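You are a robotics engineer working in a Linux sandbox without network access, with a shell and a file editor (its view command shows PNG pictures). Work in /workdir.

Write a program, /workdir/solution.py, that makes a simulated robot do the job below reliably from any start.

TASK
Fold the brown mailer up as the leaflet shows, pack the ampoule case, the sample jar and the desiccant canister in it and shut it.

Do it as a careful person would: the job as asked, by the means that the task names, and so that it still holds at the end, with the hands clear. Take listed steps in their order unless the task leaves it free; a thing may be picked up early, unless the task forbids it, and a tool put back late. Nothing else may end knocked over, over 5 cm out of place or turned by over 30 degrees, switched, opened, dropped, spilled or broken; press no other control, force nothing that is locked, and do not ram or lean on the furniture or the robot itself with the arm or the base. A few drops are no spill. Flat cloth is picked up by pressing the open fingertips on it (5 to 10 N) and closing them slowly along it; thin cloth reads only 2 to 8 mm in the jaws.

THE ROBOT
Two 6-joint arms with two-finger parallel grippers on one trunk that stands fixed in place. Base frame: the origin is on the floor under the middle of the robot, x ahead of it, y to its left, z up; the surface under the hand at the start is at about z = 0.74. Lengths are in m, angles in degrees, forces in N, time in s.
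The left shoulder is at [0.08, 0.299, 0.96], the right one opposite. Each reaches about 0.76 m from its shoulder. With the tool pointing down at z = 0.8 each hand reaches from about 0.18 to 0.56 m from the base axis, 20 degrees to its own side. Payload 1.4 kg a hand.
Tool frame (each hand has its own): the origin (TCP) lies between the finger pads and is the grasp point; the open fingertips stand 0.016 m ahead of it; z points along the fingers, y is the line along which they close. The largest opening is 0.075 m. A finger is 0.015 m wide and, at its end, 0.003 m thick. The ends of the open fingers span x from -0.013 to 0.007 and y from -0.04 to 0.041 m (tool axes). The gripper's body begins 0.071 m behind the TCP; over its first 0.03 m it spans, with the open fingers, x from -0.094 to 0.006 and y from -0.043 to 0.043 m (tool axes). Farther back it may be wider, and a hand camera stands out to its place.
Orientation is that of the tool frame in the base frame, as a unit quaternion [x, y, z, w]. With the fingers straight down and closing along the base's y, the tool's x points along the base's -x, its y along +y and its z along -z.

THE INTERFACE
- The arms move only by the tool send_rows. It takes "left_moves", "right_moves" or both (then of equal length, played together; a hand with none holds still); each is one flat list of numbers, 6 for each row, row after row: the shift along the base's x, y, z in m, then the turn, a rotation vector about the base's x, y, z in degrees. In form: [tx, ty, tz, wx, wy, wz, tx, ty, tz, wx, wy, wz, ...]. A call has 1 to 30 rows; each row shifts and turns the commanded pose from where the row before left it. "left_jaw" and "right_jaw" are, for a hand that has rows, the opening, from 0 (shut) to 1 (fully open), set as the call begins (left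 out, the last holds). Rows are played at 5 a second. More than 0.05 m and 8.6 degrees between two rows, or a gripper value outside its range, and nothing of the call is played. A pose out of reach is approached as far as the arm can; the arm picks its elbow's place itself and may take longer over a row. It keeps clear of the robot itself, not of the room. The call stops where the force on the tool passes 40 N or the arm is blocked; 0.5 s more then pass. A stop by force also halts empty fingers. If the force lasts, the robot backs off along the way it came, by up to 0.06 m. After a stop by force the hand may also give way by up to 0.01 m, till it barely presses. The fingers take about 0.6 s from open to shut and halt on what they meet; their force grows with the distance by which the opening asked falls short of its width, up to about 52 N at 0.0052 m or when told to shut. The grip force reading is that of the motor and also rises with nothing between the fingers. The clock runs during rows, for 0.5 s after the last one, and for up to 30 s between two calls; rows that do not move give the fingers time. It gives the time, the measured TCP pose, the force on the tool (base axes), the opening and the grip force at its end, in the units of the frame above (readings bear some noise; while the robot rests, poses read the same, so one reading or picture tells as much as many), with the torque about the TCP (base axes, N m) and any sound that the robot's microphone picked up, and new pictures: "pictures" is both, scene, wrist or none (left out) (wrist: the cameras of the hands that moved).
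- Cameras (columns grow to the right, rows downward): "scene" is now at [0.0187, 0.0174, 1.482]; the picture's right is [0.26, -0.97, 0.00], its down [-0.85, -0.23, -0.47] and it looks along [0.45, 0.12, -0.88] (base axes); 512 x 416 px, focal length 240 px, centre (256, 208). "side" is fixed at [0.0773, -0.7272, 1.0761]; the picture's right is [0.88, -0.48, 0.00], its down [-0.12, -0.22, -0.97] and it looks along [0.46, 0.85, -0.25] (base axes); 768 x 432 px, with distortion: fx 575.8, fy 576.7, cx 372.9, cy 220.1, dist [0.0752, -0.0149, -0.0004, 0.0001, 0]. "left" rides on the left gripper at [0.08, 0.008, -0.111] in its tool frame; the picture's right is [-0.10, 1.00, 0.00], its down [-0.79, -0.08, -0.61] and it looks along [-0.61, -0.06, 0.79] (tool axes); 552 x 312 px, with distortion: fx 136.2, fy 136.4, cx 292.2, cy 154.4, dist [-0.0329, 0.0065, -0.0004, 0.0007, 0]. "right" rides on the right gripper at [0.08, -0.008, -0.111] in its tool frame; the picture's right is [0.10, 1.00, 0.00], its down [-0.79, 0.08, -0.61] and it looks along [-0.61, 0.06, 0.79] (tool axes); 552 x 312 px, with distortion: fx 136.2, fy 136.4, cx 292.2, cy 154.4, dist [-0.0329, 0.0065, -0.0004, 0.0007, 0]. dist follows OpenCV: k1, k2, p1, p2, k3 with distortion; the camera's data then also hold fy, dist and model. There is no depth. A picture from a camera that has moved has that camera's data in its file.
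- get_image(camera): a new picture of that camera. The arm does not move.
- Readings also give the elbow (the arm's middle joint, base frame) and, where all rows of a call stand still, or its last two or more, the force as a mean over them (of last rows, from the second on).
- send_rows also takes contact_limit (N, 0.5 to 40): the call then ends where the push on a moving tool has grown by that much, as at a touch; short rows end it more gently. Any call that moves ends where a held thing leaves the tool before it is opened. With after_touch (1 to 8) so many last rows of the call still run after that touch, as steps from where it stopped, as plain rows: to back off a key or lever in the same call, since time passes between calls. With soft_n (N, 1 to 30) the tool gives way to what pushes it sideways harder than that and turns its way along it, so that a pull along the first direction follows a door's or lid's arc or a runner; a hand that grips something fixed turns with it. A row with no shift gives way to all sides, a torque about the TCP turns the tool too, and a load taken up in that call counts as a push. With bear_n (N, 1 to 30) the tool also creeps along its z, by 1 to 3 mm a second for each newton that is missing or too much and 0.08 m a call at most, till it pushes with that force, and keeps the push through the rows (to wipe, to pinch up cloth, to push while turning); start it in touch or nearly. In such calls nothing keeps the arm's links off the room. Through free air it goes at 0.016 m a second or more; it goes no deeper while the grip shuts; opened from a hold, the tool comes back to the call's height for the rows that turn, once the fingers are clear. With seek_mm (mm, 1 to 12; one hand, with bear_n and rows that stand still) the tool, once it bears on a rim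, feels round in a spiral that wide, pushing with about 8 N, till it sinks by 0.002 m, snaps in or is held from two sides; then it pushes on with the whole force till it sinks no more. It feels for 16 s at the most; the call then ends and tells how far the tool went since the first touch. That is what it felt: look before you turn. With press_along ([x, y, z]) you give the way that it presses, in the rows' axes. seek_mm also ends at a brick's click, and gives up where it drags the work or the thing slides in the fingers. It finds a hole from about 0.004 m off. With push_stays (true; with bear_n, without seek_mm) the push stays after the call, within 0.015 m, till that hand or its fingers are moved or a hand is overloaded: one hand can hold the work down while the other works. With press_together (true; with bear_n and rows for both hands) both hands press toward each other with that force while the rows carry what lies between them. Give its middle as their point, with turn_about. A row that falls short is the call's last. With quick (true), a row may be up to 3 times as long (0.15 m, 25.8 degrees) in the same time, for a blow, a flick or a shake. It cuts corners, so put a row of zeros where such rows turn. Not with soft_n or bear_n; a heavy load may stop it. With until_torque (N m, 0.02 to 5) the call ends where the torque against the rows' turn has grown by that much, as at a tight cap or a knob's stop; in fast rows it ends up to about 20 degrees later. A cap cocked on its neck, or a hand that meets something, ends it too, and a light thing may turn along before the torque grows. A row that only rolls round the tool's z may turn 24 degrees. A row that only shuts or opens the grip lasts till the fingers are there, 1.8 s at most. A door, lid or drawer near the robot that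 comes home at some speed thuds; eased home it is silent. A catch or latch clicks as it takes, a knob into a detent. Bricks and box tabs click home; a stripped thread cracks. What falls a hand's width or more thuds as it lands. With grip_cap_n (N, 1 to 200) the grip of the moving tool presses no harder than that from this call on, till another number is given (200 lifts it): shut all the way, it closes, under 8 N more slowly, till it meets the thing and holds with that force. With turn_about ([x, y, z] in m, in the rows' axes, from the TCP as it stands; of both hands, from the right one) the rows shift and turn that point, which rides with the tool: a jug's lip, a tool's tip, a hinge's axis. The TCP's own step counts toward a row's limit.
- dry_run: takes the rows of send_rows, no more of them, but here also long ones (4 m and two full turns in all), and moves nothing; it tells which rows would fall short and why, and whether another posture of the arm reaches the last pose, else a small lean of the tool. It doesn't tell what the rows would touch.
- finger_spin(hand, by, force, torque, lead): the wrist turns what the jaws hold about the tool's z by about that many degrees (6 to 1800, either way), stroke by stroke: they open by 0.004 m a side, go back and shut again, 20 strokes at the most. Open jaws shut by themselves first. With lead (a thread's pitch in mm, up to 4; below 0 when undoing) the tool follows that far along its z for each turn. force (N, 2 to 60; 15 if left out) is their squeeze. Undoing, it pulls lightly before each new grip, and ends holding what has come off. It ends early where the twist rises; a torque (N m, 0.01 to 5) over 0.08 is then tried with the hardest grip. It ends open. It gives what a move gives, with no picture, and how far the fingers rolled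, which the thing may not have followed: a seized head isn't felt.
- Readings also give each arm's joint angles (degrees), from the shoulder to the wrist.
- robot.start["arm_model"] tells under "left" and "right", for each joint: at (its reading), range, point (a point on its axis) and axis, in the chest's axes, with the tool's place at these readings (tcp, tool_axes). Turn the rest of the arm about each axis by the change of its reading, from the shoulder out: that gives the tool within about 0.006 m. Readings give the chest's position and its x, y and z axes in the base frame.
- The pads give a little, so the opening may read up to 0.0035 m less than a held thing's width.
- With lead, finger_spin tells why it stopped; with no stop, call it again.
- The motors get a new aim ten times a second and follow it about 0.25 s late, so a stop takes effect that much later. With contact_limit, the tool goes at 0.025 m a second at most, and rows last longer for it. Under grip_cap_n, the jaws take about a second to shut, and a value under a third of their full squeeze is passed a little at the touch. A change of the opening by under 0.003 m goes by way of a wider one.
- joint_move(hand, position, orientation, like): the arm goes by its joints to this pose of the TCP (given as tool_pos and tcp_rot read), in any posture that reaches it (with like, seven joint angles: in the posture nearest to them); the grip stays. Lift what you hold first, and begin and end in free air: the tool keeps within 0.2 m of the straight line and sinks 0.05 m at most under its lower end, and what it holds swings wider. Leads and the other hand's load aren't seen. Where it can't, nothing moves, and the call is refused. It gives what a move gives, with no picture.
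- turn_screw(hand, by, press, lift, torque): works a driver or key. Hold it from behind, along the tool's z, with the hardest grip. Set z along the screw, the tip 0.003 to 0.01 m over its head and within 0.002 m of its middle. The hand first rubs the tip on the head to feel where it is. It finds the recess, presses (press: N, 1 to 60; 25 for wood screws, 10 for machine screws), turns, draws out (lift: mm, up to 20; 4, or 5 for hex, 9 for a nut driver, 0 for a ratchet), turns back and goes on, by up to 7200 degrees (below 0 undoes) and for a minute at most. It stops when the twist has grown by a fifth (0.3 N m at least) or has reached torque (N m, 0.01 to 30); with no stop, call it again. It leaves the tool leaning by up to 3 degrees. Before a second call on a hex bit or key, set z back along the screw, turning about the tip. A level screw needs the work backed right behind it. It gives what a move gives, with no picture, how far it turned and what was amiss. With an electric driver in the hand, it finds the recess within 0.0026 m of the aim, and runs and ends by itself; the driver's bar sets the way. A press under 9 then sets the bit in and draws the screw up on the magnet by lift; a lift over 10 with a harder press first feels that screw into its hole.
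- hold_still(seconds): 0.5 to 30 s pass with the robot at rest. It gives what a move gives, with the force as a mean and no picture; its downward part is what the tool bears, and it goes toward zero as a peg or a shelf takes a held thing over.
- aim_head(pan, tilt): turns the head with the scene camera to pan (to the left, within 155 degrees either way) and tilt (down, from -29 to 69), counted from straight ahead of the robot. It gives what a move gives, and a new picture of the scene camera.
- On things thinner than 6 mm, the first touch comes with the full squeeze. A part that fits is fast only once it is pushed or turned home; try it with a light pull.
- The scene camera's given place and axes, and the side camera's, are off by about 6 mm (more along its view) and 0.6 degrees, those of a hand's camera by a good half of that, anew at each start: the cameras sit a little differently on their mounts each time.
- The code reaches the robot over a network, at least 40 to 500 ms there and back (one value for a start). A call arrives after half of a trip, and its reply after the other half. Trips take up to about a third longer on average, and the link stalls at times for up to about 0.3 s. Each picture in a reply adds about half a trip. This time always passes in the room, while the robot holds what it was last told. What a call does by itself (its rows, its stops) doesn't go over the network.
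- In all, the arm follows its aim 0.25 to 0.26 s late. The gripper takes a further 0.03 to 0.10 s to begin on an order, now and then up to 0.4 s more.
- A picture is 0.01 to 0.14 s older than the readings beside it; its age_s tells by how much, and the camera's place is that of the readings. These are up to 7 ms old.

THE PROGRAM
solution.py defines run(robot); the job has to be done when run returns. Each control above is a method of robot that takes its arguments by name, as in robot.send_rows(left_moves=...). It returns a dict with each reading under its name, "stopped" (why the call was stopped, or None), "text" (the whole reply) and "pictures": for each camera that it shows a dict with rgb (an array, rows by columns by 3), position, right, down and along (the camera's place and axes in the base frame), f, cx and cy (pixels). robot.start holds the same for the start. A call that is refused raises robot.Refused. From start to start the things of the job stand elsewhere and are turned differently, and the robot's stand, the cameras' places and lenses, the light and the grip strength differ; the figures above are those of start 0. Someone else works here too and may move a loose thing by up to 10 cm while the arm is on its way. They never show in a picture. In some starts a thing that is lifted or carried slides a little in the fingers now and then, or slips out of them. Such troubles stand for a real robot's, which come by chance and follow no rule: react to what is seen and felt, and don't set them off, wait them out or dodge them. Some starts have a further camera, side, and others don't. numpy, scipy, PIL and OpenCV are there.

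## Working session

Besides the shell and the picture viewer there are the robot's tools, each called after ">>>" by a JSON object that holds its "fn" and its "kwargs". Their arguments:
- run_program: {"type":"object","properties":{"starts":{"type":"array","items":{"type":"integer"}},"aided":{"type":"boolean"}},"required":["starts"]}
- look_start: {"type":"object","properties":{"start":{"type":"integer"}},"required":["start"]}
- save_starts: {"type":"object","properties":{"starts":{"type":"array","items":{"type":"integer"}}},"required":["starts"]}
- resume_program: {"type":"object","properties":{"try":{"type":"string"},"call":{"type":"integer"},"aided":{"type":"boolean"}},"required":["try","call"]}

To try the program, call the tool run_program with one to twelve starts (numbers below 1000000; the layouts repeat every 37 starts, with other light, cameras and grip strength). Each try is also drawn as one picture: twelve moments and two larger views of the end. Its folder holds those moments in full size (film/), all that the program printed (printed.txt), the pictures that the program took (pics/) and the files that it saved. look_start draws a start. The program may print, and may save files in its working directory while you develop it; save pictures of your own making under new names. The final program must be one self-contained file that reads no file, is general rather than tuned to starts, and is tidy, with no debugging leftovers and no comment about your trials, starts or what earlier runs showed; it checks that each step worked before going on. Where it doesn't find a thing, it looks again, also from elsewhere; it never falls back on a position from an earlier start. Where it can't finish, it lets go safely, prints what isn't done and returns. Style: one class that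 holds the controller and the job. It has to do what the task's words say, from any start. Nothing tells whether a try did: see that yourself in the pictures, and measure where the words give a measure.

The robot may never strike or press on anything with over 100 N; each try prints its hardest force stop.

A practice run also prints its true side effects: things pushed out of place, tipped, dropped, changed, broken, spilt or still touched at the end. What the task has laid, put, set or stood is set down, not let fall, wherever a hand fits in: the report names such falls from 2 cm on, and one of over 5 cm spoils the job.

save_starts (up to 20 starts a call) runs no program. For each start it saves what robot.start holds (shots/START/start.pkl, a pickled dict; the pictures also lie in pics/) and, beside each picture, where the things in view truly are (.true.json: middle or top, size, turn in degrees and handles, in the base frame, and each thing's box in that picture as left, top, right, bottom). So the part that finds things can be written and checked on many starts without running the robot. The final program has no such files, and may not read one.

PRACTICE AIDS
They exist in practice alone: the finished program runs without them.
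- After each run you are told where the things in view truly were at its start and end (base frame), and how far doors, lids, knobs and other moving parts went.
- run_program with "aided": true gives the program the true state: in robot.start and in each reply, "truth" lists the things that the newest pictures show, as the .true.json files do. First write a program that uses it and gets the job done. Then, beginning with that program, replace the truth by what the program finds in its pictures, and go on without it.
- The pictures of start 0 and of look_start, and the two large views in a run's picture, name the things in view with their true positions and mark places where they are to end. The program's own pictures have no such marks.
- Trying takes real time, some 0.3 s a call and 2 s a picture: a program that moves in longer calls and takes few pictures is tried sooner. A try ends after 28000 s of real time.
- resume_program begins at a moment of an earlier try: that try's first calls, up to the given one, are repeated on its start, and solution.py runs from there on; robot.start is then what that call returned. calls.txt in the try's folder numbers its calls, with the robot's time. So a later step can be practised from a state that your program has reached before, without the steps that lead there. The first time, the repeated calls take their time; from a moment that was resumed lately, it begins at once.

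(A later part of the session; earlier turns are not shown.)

```bash
cd /workdir && cat exp.py && cat solution.py && cat mk.sh && wc -l p?.py
```

```text
from dev import *
class Exp(Dev):
    only=None
    def follow(s,*a,**o):
        r=super().follow(*a,**o)
        if o.get('jaw')==30 and o.get('rest')==6:
            s.say(s.robot.n,'tuck_in grip %.1f/%.0fN'%(s.gap('right'),s.now['right_finger_force']))
            if not s.__dict__.get('forced') and int(s.robot.start['left_tool_pos'][0]*1e4)%2:
                s.forced=1; raise RuntimeError('TEST')
        return r
RESUME=[]
import os,sys; os.environ['OMP_NUM_THREADS']=os.environ['OPENBLAS_NUM_THREADS']='1'; sys.path.insert(0,'/workdir')
import traceback,pickle
import dev,exp
def run(robot):
    cls,state=exp.Exp,None
    if robot.start['time']>1:
        def far(c):
            l=pickle.load(open('/workdir/'+c[0],'rb'))['last']
            return abs(l['time']-robot.start['time'])/100+sum(abs(a-b)*20 for h in dev.HANDS for a,b in zip(l[h+'_tool_pos'],robot.start[h+'_tool_pos']))
        state,cls=min(exp.RESUME,key=far); state='/workdir/'+state
    P=cls(robot,state)
    try: P.work()
    except dev.Stop: pass
    except Exception: P.say(traceback.format_exc()[-900:])
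    P.done()
cd /workdir; cat p0.py p1.py p2.py p3.py p4.py p5.py p6.py > job.py
   312 p0.py
   288 p1.py
   108 p2.py
    83 p3.py
   293 p4.py
   329 p5.py
   628 p6.py
  2041 total
```

```bash
cd /workdir && cat p6.py
```

```text
    # ------------------------------------------------------------ the front and back walls
    # For these the mailer lies across: the right hand works from the lid's side, the left from the front wall's.

    def lift_end(self):
        """Lift the lid's end by friction on its edge, so far that it stays up and a finger fits under it."""
        hinge, radius, upright = hinge_at((LINE, 115.2, 0), (0, 1, 0)), 155.8, leaning(0)

        def edge(out, up, inward=0, down=0):
            return apply(hinge, (radius + out, up, 0)), upright, (0, -inward, -down)

        for _ in range(5):
            self.go('right', [edge(7, 14), edge(6, 4), edge(6, 0, 0, 1.5), edge(2, 0, 0, 1.5), edge(-1, 0, 2, 2),
                              edge(-1, 0, 9, 2)], 10, jaw=0, braced=True)
            self.go('right', [edge(-1, 1, 9)] + [around(hinge, a, radius - 1, upright, 0, min(a / 14, 1.2), 9)
                                                 for a in (6, 15, 28, 40, 50)], braced=True)
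            x, y, _ = self.where('right', hinge)
            angle, reached = atand(y, x), np.hypot(x, y)
            if abs(reached - radius) < 12:
                down = ((1, reached, 4.5), (0.7, radius - 1, 4.5), (0.4, radius - 1, 3), (0.3, radius + 2, 0))
                self.go('right', [around(hinge, angle * t, r, upright, grip=grip) for t, r, grip in down]
                        + [edge(12, 25)], braced=True)
                return
            self.go('right', [around(hinge, angle, radius + 13, upright), edge(12, 30)], braced=True)
        raise RuntimeError('the fingers slip off the end of the lid')

    def clear_of_plate(self, point, matrix, force=FREE):
        """A waypoint of the leaning right hand, turned as far as its wrist needs to pass the robot's plate."""
        turned = [rot((0, 0, angle)) @ matrix for angle in range(0, 21, 5)]
        return point, next((m for m in turned if self.reaches('right', self.at(point, m)[0])), matrix), force

    def lean_in(self, waypoints, step=35):
        self.go('right', [self.clear_of_plate(*waypoint) for waypoint in waypoints], step)

    def face_lid(self, lean, holding_spot, holding_lean, force):
        """Hold the mailer down at a spot with the left hand, and bring the right one before the lid's end."""
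        self.fly({'left': self.at(*on_line(holding_spot, 75, holding_lean))[0],
                  'right': self.at(*self.clear_of_plate(*on_line(285, 50, lean)))[0]}, 90, jaw=0)
        self.press('left', (LINE, holding_spot, CARD), leaning(holding_lean), force)

    def under_lid(self, *holding):
        """Bring a finger under the lid's end."""
        flat = apply(self.frame('tuck'), (0, 268, 0))[2] < 16
        self.face_lid(0 if flat else 55, *holding)
        if flat:
            self.lift_end()
        self.lean_in([on_line(v, z, 55) for v, z in ((283, 15), (272, 7), (250, 8))], 15)

    def crease_front(self):
        """Break the front crease by swinging all else up about it."""
        self.under_lid(-72, -25, 20)
        hinge = hinge_at((LINE, -54, 1.5), (0, 1, 0))
        up = ((6, 301), (15, 294), (25, 284), (35, 277), (45, 273), (55, 270), (66, 268), (75, 268))
        down = ((55, 272), (40, 280), (26, 292), (16, 305), (10, 340))
        self.lean_in([around(hinge, a, r, leaning(55), 4, 0.7) for a, r in up])
        self.lean_in([around(hinge, a, r, leaning(55), 4) for a, r in down], 45)
        self.release(['left'])
        self.expect({'front': 16, 'lid': 14})
        self.creased.add('front')

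    def overfold(self, hand, wall, angle, v, matrix):
        """Fold a wall in until its ears give way, so that it springs back no farther than upright."""
        self.bend(hand, wall, angle, 130, (LINE, v), matrix)
        spot = (LINE, v + 2 * np.sign(v))
        self.go(hand, [self.behind(wall, 140, spot, matrix, 10)], 15, braced=True)
        for force in (22, 24, 26, 28) if wall == 'front' else (26, 27, 28, 29):
            self.go(hand, [self.behind(wall, 147, spot, matrix, force)], 15, braced=True)
            self.wait(8)
            if self.felt(hand, wall, 147) > 158:
                break
        self.wait(5)
        spot = (LINE, 100 * np.sign(v))
        self.go(hand, [self.behind(wall, a, spot, matrix, max(a - 85, 0) / 12) for a in (130, 110, 90, 72)],
                braced=True)
        self.expect({wall: 92, f'left {wall} ear': -44, f'right {wall} ear': -44})

    def fold_front(self):
        if self.crease('front') < 9 and 'front' not in self.creased:
            return self.crease_front()
        self.creased.discard('front')
        self.fly({'right': self.at(*on_line(50, 70, 45))[0], 'left': self.at(*on_line(-130, 40, -52))[0]}, 90, jaw=0)
        self.press('right', (LINE, 16, CARD), leaning(45), 18)
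        self.go('left', [on_line(-122, 14, -52), on_line(-112, 6, -52),
                         around(hinge_at((LINE, -54, 1.5), (0, -1, 0)), 18, 46, leaning(-52), 4)], 15)
        self.overfold('left', 'front', 15, -103, leaning(-52))
        self.go('left', [on_line(-85, 80, -52)])
        self.release(['right'])

    def fold_back(self):
        """Crease the lid, so that a finger gets under it; lift the back wall by it, then fold that from behind."""
        if self.crease('back') < 28:
            self.under_lid(-22, -3, 15)
            lid, back = (hinge_at((LINE, v, 1.5), (0, 1, 0)) for v in (112, 54))
            self.lean_in([around(lid, a, 140, leaning(55), 4, 1) for a in (10, 25, 45, 65, 85, 100)], 40)
            sliding = ((86, 120), (76, 85), (72, 50), (66, 28), (50, 16))  # the lid's end stays clear of the hand
            self.go('right', [around(lid, a, r, leaning(55), 4) for a, r in sliding], 15)
            self.go('right', [around(back, a, 68, leaning(55), 0, push, 1.5)
                              for a, push in ((8, 0), (20, 3), (36, 3.5), (54, 3.5), (72, 3.5))]
                    + [around(back, a, 72, leaning(55)) for a in (50, 28, 10)], 12, braced=True)
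        else:
            self.face_lid(55, -22, -3, 15)
            self.go('right', [on_line(200, 25, 55), on_line(145, 13, 55)])
        self.go('right', [on_line(112, 12, 55), on_line(100, 16, 55)], 12)
        self.overfold('right', 'back', 25, 106, leaning(55))
        self.lean_in([on_line(v, z, 55) for v, z in ((110, 25), (250, 30), (290, 60))])
        self.release(['left'], 80)
        self.expect({'lid': -46})

    def expect(self, creases):
        for name, angle in creases.items():
            self.assume(name, angle, 4)

    def look(self, *guesses):
        self.stand_by()
        self.inspect(*guesses)

    def raise_walls(self):
        def look_at(wall, flat, others):
            ears = [f'{hand} {wall} ear' for hand in HANDS]
            self.look({wall: (45, 105), **dict.fromkeys(ears, (-60, 5)), **others},
                      {wall: (0, 45), **dict.fromkeys(ears, (-5, 5)), **others, **flat})

        self.until('the front wall', lambda: self.crease('front') > 82, self.fold_front,
                   lambda: look_at('front', {}, {'lid': (-5, 45), 'back': (-5, 20)}), 6)
        self.until('the back wall', lambda: self.crease('back') > 85.5, self.fold_back,
                   lambda: look_at('back', {'lid': (-5, 85)},
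                                   {'lid': (-70, 45), 'tuck': (-15, 20), 'front': (70, 100)}),
                   enough=lambda: self.crease('back') > 80)

    def carry(self, goal):
        """Hold the mailer by its front wall and take it toward a place, as far as one grasp allows."""
        box, end, options = self.box(), on_table(goal), []
        path = [blend(box, end, t) for t in np.linspace(0, 1, 11)]
        for hand in sorted(HANDS, key=lambda h: stretch(h, apply(box, (0, -54, 0)))):
            for u, heading, pitch in [(u, h, p) for p in (0, 25) for u in (35, -35, 62, -62) for h in (0, 180)]:
                grasp = pose(apply(self.frame('front'), (u, -90, 1.5)),
                             rot((90 - self.crease('front'), 0, 0)) @ attitude(heading, pitch))
                good = [self.reaches(hand, frame @ grasp) and self.reaches(hand, frame @ grasp @ pose((0, 0, -50)), 20)
                        for frame in path]
                own_side = SIDE[hand] * box[1, 1] < 0.5
                options.append(((good + [False]).index(False), own_side, -len(options), hand, grasp))
        count, _, _, hand, grasp = max(options)
        if count < 2:
            raise RuntimeError('the front wall is out of reach')
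        self.park([OTHER[hand]])
        self.hop(hand, *way(grasp @ pose((0, 0, -45)))[:2], 90, jaw=30)
        self.go(hand, [way(grasp)], 15)
        self.pinch([hand])
        held = inv(self.tip(hand)) @ box
        self.move({hand: [(frame @ grasp, FREE) for frame in path[1:count]]}, 20)
        self.assume_at(self.tip(hand) @ held)
        self.grip([hand], 30)
        self.release([hand], 45)

    def pinch(self, hands):
        """Shut the jaws on one thickness of card."""
        self.grip(hands, 0)
        if not all(1 < self.gap(hand) < 5 for hand in hands):
            raise RuntimeError('the fingers did not meet the card')

    def is_at(self, goal, shift, turn):
        return norm(self.x[BOX][:2] - goal[:2]) < shift and abs(wrap(self.x[BOX][2] - goal[2])) < turn

    def bring_to(self, goal, shift, turn):
        """Carry the mailer to a place, unless it is that near already."""
        self.until('moving the mailer', lambda: self.is_at(goal, shift, turn), lambda: self.carry(goal), self.look, 4)

    # ------------------------------------------------------------ the ears and the sides
    # From here on the lid points away from the robot, and each hand works on its own side, where u has the sign s.

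    def hold_floor(self, hand, v=0, force=15):
        """Hold the floor down for the other hand; moving toward the front wall, the fingers stand it upright."""
        u, matrix = -42 * SIDE[hand], attitude(90, 22, -15 * SIDE[hand])
        self.hop(hand, (u, 0, 70), matrix, 100, jaw=0)
        self.go(hand, [((u, v / 6, 14), matrix), ((u, v, 13), matrix)], 20)
        self.go(hand, [((u, v, 6), matrix), ((u, v, 6), matrix, (0, 0, -force))], 10)

    def leave_floor(self, hand):
        tip = inv(self.box()) @ self.aim[hand][0]
        middle = pose((tip[0, 3], -4, 20), tip[:3, :3])
        self.go(hand, [way(tip), way(shifted(tip, (0, 0, 8))), way(middle), way(shifted(middle, (0, 0, 75)))])

    def fold_ear(self, hand, wall):
        """Push an ear right round against its wall, so that it springs back to about square."""
        s, name = -SIDE[hand], f'{hand} {wall} ear'
        angle, spot = self.crease(name), (123 * s, 79 if wall == 'back' else -79)
        if wall == 'front':
            matrix = attitude(90 + 20 * s, 25, 6 * s)
            start = self.behind(name, min(angle, 0) - 25, spot, matrix)[0]
            self.hop(hand, start + (0, -10, 60), matrix, 80, jaw=0)
            self.go(hand, [(start, matrix)], 20)
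            angle = self.bend(hand, name, min(angle, 0), 20, spot, matrix, 33)
            matrix = attitude(90 + 35 * s, 25, 30 * s)
        else:
            angle, matrix = 0, attitude(90, 25, 52 * s)
            self.hop(hand, (175 * s, 0, 60), matrix, 60, jaw=0)
            self.go(hand, [((165 * s, 112, 45), matrix)])
            self.go(hand, [((140 * s, 112, 24), matrix), ((116 * s, 112, 18), matrix),
                           ((118 * s, 85, 20), matrix, (0, -1, 0)), self.behind(name, 0, spot, matrix, 1.5)], 20)
        angle = self.bend(hand, name, angle, 165, spot, matrix, 40)
        self.wait(5)
        back = [self.behind(name, a, spot, matrix, max(a - 90, 0) / 35) for a in (130, 105, 80, 65)]
        self.go(hand, back, 15)
        self.go(hand, [(back[-1][0] + (40 * s, 0, 20), matrix)], 25)
        self.expect({name: 0.58 * angle})

    def open_ears(self, hand):
        return [wall for wall in WALLS if self.crease(f'{hand} {wall} ear') < 76]

    def fold_ears(self, hand):
        self.hold_floor(OTHER[hand], -29, 17)
        for wall in self.open_ears(hand):
            self.fold_ear(hand, wall)
        self.leave_floor(OTHER[hand])

    def ear_grasp(self, hand, wall, angle):
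        """The grasp that holds an ear square to its wall, and the wall at that angle."""
        s, t, name = -SIDE[hand], 1 if wall == 'back' else -1, f'{hand} {wall} ear'
        point = apply(self.frame(name, {wall: angle, name: 90}), (s * (118 + 2 * t), 82 * t, 1.5))
        return pose(point, rot((t * (angle - 90), 0, 0)) @ attitude(90, 28 if wall == 'back' else 15))

    def square_ear(self, hand, wall):
        """Take hold of an ear, and by it set its wall upright."""
        grasp = self.ear_grasp(hand, wall, self.crease(wall))
        self.hop(hand, grasp[:3, 3] + (0, 0, 48), grasp[:3, :3], 78, jaw=34)
        self.go(hand, [way(grasp)], 15)
        self.pinch([hand])
        self.go(hand, [way(self.ear_grasp(hand, wall, 93), (0, 0, -2))], 10, rest=3)
        self.go(hand, [way(self.ear_grasp(hand, wall, 90))], 10)
        self.expect({wall: 90, f'{hand} {wall} ear': 90})

    def leave_ear(self, hand):
        self.grip([hand], 24)
        self.release([hand], 50)

    def crease_side(self, hand):
        """Square a side's ears, then break its crease by tipping the mailer over it."""
        s = -SIDE[hand]
        self.hold_floor(OTHER[hand])
        self.square_ear(hand, 'front')
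        self.leave_ear(hand)
        self.square_ear(hand, 'back')
        self.leave_floor(OTHER[hand])
        if self.crease(hand + ' outer') < 14:
            self.park([OTHER[hand]])
            for wall_angle, tilts, rest in ((93, (14, 28, 42, 55), 8), (90, (42, 28, 14, 0), 0)):
                grasp = self.ear_grasp(hand, 'back', wall_angle)
                self.go(hand, [way(about(np.array([93.3 * s, 0, 1.5]), (0, s * a, 0)) @ grasp, (0, 0, -1.5))
                               for a in tilts], 20, rest=rest)
            self.expect({hand + ' outer': 26})
        self.leave_ear(hand)

    def straddle(self, hand, outer, rim, inner, lean, gap=None, reach=40, push=2.8, hug=0):
        """A waypoint with the upper fingertip on the inner wall, and the gap that lays the lower one on the outer."""
        s, angles = -SIDE[hand], {hand + ' outer': outer, hand + ' rim': rim, hand + ' inner': inner}
        inside, outside = self.frame(hand + ' inner', angles), self.frame(hand + ' outer', angles)
        upper, line = apply(inside, (s * (158 + reach), 0, 0)), np.array([-s * cosd(lean), 0, sind(lean)])
        gap = gap or apply(inv(outside), upper)[2] / (line @ outside[:3, 2])
        return (upper - line * gap / 2, attitude(90, 15, s * lean), push * inside[:3, 2] + hug * outside[:3, 2]), gap

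    def roll_side(self, hand):
        """Raise a side, and roll its inner wall over the ears."""
        s, angle = -SIDE[hand], self.crease(hand + ' outer')
        hinge, matrix = hinge_at((93.3 * s, 0, 1.5), (s, 0, 0)), attitude(90, 15, 35 * s)
        if self.crease(hand + ' rim') + self.crease(hand + ' inner') < 40:
            start = around(hinge, np.clip(angle - 12, 5, 28), 112, matrix, 4)
< truncated lines 266-332 >
...          self.touch(hand, spot, matrix, 4)
        if self.where(hand)[2] < 53:
            raise RuntimeError(f'the {hand} hand has missed the rim')
        self.press(hand, spot, matrix, force, SIDE[hand] * inward, ())

    def lock_side(self, hand):
        """Roll a side over, and press on its rim until both tabs are heard to click."""
        if not self.locked and min(map(self.crease, WALLS)) < 84 and 'walls' not in self.creased:
            self.creased.add('walls')
            return self.crease_side(OTHER[hand])
        self.creased.discard('walls')
        if self.crease(hand + ' outer') < 80 or hand + ' rim' in self.creased:
            self.hold_floor(OTHER[hand])
            self.squeeze_side(hand)
            self.leave_floor(OTHER[hand])
        if self.clicks < 2:
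            self.creased.add(hand + ' rim')
            self.press_rim(hand, 90, 0, attitude(90 - 45 * SIDE[hand], 12), gap=0, force=22, inward=1.2)
            self.release([hand])

    def look_at_side(self, hand):
        outer, rim, inner = (f'{hand} {part}' for part in ('outer', 'rim', 'inner'))
        walls = {} if self.locked or self.clicks else dict.fromkeys(WALLS, (60, 91))
        shapes = [{outer: (85, 90), rim: (84, 88), inner: (92, 96), **walls},
                  {outer: (25, 80), rim: (40, 60), inner: (20, 90), **walls},
                  {outer: (15, 60), rim: (0, 30), inner: (0, 10), **walls}]
        self.look(*shapes[:1 if self.clicks >= 2 else 3])
        if self.clicks >= 2:
            self.locked.add(hand)
            self.expect({rim: 85, inner: 95})
        elif self.crease(outer) < 80:
            self.clicks = 0

    def close_sides(self):
        def look_at_ears(hand):
            self.look({**{f'{hand} {wall} ear': (-60, 100) for wall in WALLS},
                       **dict.fromkeys(WALLS, (55, 93)), 'lid': (-70, -20)})

        for hand in HANDS[::-1]:
            self.until(f'the {hand} ears', lambda: not self.open_ears(hand), lambda: self.fold_ears(hand),
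                       lambda: look_at_ears(hand))
        for hand in HANDS[::-1]:
            self.bring_to(self.straight, 20, 8)
            self.until(f'the {hand} side', lambda: self.crease(hand + ' outer') > 14, lambda: self.crease_side(hand),
                       lambda: self.look({hand + ' outer': (0, 40), **dict.fromkeys(WALLS, (55, 91))}))
        for hand in HANDS[::-1]:
            self.bring_to(self.straight, 20, 8)
            self.clicks = 0
            self.until(f'locking the {hand} side', lambda: hand in self.locked, lambda: self.lock_side(hand),
                       lambda: self.look_at_side(hand), 5)

    # ------------------------------------------------------------ the lid

    def wing_grasp(self, hand, angle, out=22):
        s, name = -SIDE[hand], hand + ' wing'
        edgeways = np.array([[0, 0, -s], [-1, 0, 0], [0, s, 0]])
        return self.frame(name, {name: angle}) @ pose((s * (82 + out), 176.2, 1.5), edgeways)

    def crease_wings(self):
        """Take both wings and turn each in beyond square, while the other hand steadies the lid."""
        inward = self.frame('lid')[:3, 2]
        found = {h: np.clip(self.crease(h + ' wing'), 0, 55) for h in HANDS}

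        def beside(hand, out):
            return (self.wing_grasp(hand, found[hand], out)[:3, 3] - 3 * inward,
                    self.wing_grasp(hand, max(found[hand], 24))[:3, :3])

        self.fly({h: self.at(*beside(h, 72))[0] for h in HANDS}, 130, jaw=44)
        self.both(lambda h: [beside(h, 24)], 15)
        self.both(lambda h: [way(self.wing_grasp(h, max(found[h], 24)))], 4, jaw=0)
        for hand in HANDS:
            self.assume(hand + ' wing', found[hand], 25)
        self.pinch(HANDS)
        for right, left in (((24, 110), (24, 50)), ((110, 50), (50, 110)), ((50, 55), (110, 55))):
            turns = dict(left=left, right=right)
            self.both(lambda h: [way(self.wing_grasp(h, a)) for a in np.linspace(*turns[h], 5)[1:]],
                      rest=8 * (max(right[1], left[1]) > 90))
        self.pinch(HANDS)
        self.grip(HANDS, 30, 2)
        self.both(lambda h: [way(self.wing_grasp(h, 55, 65))])
        self.expect({h + ' wing': 55 for h in HANDS})

    def pinch_wing(self, hand):
        """Squeeze a wing flat against the lid, so that it springs back to about square."""
        s, name, slant = -SIDE[hand], hand + ' wing', self.wing_grasp(hand, 20)[:3, :3]

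        def astride(angle, gap, push=0, away=0, radius=30):
            point = apply(self.frame(name, {name: angle}), (s * (82 + radius), 176, 0)) - s * slant[:, 1] * gap / 2
            return point + (s * away, 0, 0), slant @ rot((0, -10, 0)), (-s * push, 0, 0)

        angle = min(self.crease(name), 90)
        self.hold_rim(OTHER[hand])
        self.hop(hand, *astride(angle, 48, away=45)[:2], 100, jaw=48)
        self.go(hand, [astride(angle, 48, away=8)], 12)
        self.assume(name, angle, 20)
        offset = self.follow(hand, [astride(a, 48, push) for a, push in ((angle + 12, 2), (100, 3.2), (122, 3.5))])
        for angle, gap, push in ((140, 36, 4), (155, 24, 3)):
            self.follow(hand, [astride(angle, gap, push)], offset, jaw=gap)
        self.grip([hand], 0, 25, grip_cap_n=15)
        squeezed = 4.5 < self.gap(hand) < 20
        self.go(hand, [astride(110, 75, radius=62)], 8, jaw=75, grip_cap_n=200, rest=2)
        self.go(hand, [astride(110, 75, away=75, radius=62)], 20)
        self.release([OTHER[hand]])
        if squeezed:
            self.expect({name: 100})
            self.creased.add(name)

    def likely(self, name):
        """The range of angles that a wing may have by what has been done to it."""
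        spread = 2 + 2 * np.sqrt(self.cov[INDEX[name], INDEX[name]])
        return np.clip(self.crease(name) + np.array((-spread, spread)), 0, 104)

    def fold_wings(self):
        def look():
            self.look({**{h + ' wing': self.likely(h + ' wing') for h in HANDS}, 'lid': (-70, -15)})
            self.bring_to(self.roomy, 24, 8)

        def fold(hand):
            name = hand + ' wing'
            self.until(f'the {name}', lambda: name in self.creased and self.crease(name) > 82,
                       lambda: self.pinch_wing(hand), look, 4)

        self.bring_to(self.roomy, 20, 8)
        self.until('creasing the wings', lambda: min(self.crease(h + ' wing') for h in HANDS) > 35,
                   self.crease_wings, look)
        for hand in HANDS:
            fold(hand)
        self.clear_sides(look)
        for hand in HANDS:
            fold(hand)

    def hold_rim(self, hand):
        """Hold the mailer down by the side of that hand, unless the hand does so already."""
        if not self.aim[hand][1].any():
            self.press_rim(hand, 92.5, -10, attitude(90, 10, -24 * SIDE[hand]), gap=5, force=26, inward=3)

    def lower_lid(self):
        """Push the lid shut once, its tuck still straight, so that it stays leaning over the mailer."""
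        def behind(angle, push=0):
            lean = np.interp(angle, (-10, 70), (75, 35))
            return self.behind('tuck', angle, (58, 238), attitude(90, 20, lean), push, 'lid')

        self.hold_rim('left')
        angle = self.crease('lid')
        point, matrix, _ = behind(angle - 8)
        self.hop('right', point + (45, 0, 0), matrix, 130, jaw=0)
        self.go('right', [(point, matrix)], 20)
        self.go('right', [behind(a, np.interp(a, (angle, 60), (0.5, 1.7))) for a in np.linspace(angle, 60, 7)],
                18, braced=True)
        if norm(self.where('right') - behind(60)[0]) > 50:
            raise RuntimeError('the lid does not go down')
        self.go('right', [behind(74, 1.8), behind(88, 2)], 18, braced=True, rest=10)
        self.go('right', [behind(70, 0.5), behind(50), behind(30), (behind(30)[0] + (50, 0, 10), behind(30)[1])], 20)
        self.expect({'lid': 50})

    def fold_tuck(self):
        """Take the tuck and fold it down, raising the lid as it goes."""
        def grasp(back, lid, tuck, out=28):
            return way(self.frame('tuck', {'back': back, 'lid': lid, 'tuck': tuck})
                       @ pose((28, 216.8 + out, 1.5), rot((0, 0, -38)) @ np.array([[1, 0, 0], [0, 0, -1], [0, 1, 0]])))

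        self.hold_rim('left')
        start = self.crease('back'), self.crease('lid'), min(self.crease('tuck'), 78 - self.crease('lid'))
        folded, eased = (90, -20, 104), (90, 14, 60)
        self.hop('right', *grasp(*start, 75)[:2], 170, jaw=50 + (self.crease('tuck') - start[2]).clip(0, 25))
        self.go('right', [grasp(*start)], 15)
        self.pinch(['right'])
        self.go('right', [grasp(*angles) for angles in np.linspace(start, folded, 8)[1:]], 15, braced=True)
        self.creased.add('tuck')
        self.wait(12)
        self.go('right', [grasp(*angles) for angles in np.linspace(folded, eased, 5)[1:]], 15, braced=True)
        self.pinch(['right'])
        self.grip(['right'], 50, 2)
        self.go('right', [grasp(*eased, 75)])
        self.expect({'back': 83, 'lid': 13, 'tuck': 58})

    def tuck_in(self, soft):
        """Push the tuck against the wings, lead its end in behind the front wall and press the lid shut.

        A tuck that is soft from an earlier bend lets the finger slip sooner, so it is gripped sooner.
        The jaws never shut far, or they would force the tuck between the wings.
        """
        def on_tuck(lid, tuck, lean, gap, torques=(0, 0), off=0):
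            flap, cover = (self.frame(name, {'lid': lid, 'tuck': tuck}) for name in ('tuck', 'lid'))
            point, roll = apply(flap, (8, 216.8 + out, -off)), rot((lean, 0, 0))
            levers = np.cross((1, 0, 0), point - apply(cover, [(8, 112.2, 1.5), (8, 216.8, 1.5)]))
            return point + roll[:, 1] * gap / 2, roll @ attitude(180, 32), np.linalg.pinv(levers) @ torques

        def on_lid(lid, lean, gap, push):
            cover, roll = self.frame('lid', {'lid': lid}), rot((lean, 0, 0))
            return apply(cover, (8, 181.8, 0)) - roll[:, 1] * gap / 2, roll @ attitude(180, 32), push * cover[:3, 2]

        def check_grip():
            if self.gap('right') > 54 or self.now['right_finger_force'] < 1:
                raise RuntimeError('the fingers do not hold the tuck against the wings')

        out, gain, offset = 36 if soft else 40.5, np.array((0, 0.6, 0.6)), FREE  # along the crease, the finger sticks
        folding = [(47, 63, 40, 58, 90), (50, 80, 33, 58, 150), (51, 98, 24, 58, 195)]
        folding += [(52, 106, 16, 40, 185)] if soft else [(52, 112, 16, 52, 240), (53, 113, 15, 45, 240)]
        self.hold_rim('left')
        self.hop('right', *on_tuck(13, 58, 42, 58, off=18)[:2], 190, jaw=58)
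        self.go('right', [on_tuck(13, 58, 42, 58), on_tuck(32, 60, 42, 58, (50, 30))], 8, grip_cap_n=8)
        for lid, tuck, lean, gap, torque in folding:          # the other finger keeps the lid from springing back
            offset = self.follow('right', [on_tuck(lid, tuck, lean, gap, (100, torque))], offset, gain, jaw=gap)
        self.follow('right', [on_tuck(53, 114, 15, 33, (100, 225))], offset, jaw=30, rest=6)
        check_grip()
        gap = self.gap('right')
        self.follow('right', [on_tuck(lid, 115, lid - 40, gap, (120, 120)) for lid in (60, 68, 75)], offset, gain)
        check_grip()
        gap += 6
        self.go('right', [on_lid(73, 28, gap, 3)], 8, jaw=gap, grip_cap_n=200, braced=True)
        self.go('right', [on_lid(76, 16, gap, 3.5), on_lid(81, 6, gap, 4)], 8, braced=True)
        self.go('right', [on_lid(87, -3, gap, 5), on_lid(87, -3, gap, 9)], 6, braced=True)
        self.leave_lid()

    def press_lid(self):
        """Press home a lid whose tuck is behind the front wall."""
        def on_lid(lid, push):
            cover = self.frame('lid', {'lid': lid})
            return apply(cover, (8, 190, -4)), attitude(180, 32), push * cover[:3, 2]

        self.hold_rim('left')
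        self.hop('right', *on_lid(self.crease('lid') - 15, 0)[:2], 140, jaw=0)
        self.go('right', [on_lid(self.crease('lid'), 0), on_lid(87, 5), on_lid(87, 10)], 6, braced=True)
        self.leave_lid()

    def leave_lid(self):
        self.wait(12)
        self.release(['right'], 70)
        self.release(['left'])
        self.expect({'back': 86, 'lid': 95, 'tuck': 82})

    def look_at_lid(self, *guesses):
        """Look at the mailer, with the left hand going on holding it if it does."""
        free = [hand for hand in HANDS if not self.aim[hand][1].any()]
        self.stand_by(free, 190)
        self.inspect(*guesses, cameras=['scene'] + free)

    def shut_lid(self):
        def tucked():
            return self.crease('lid') > 68 and self.crease('tuck') > 70

        def step():
            if not self.is_at(self.straight, 60, 25):
                raise RuntimeError('the mailer has been pushed out of its place')
            if tucked():
                self.press_lid()
            elif self.crease('lid') + self.crease('tuck') < 28:
                self.lower_lid()
            else:
                soft = 'tuck' in self.creased
                if self.crease('lid') > 42 or self.crease('tuck') < 50:
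                    self.fold_tuck()
                self.tuck_in(soft)

        def check():
            if 'tuck' in self.creased:
                self.look_at_lid({'lid': (5, 75), 'tuck': (35, 70)}, {'lid': (70, 97), 'tuck': (80, 100)})
            else:
                self.look_at_lid({'lid': (-70, 90), 'tuck': (-10, 20)})

        self.bring_to(self.straight, 24, 8)
        self.until('shutting the lid', lambda: tucked() and self.crease('lid') + self.crease('back') > 174,
                   step, check, 8)

    # ------------------------------------------------------------ the job

    def stages(self):
        return [('finding the things', self.survey),
                ('clearing the bench', self.clear_bench),
                ('laying out the blank', self.lay_out),
                ('raising the front and back walls', self.raise_walls),
                ('turning the mailer', lambda: self.bring_to(self.straight, 12, 4)),
                ('folding in the ears and locking the sides', self.close_sides),
                ('packing the things', self.pack),
                ('folding the wings', self.fold_wings),
                ('shutting the lid', self.shut_lid)]

    def work(self):
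        stages = self.stages()
        try:
            while stages:
                stages[0][1]()
                stages.pop(0)
            print('The mailer is folded, packed and shut.')
        except (RuntimeError, self.robot.Refused) as trouble:
            print(f'Gave up: {trouble}. Not done: {", ".join(name for name, _ in stages)}.')
        try:
            if stages:
                self.let_go()
            self.park(HANDS)
        except (RuntimeError, self.robot.Refused) as trouble:
            print(f'The hands could not be taken clear: {trouble}.')


def run(robot):
    Packer(robot).work()
```

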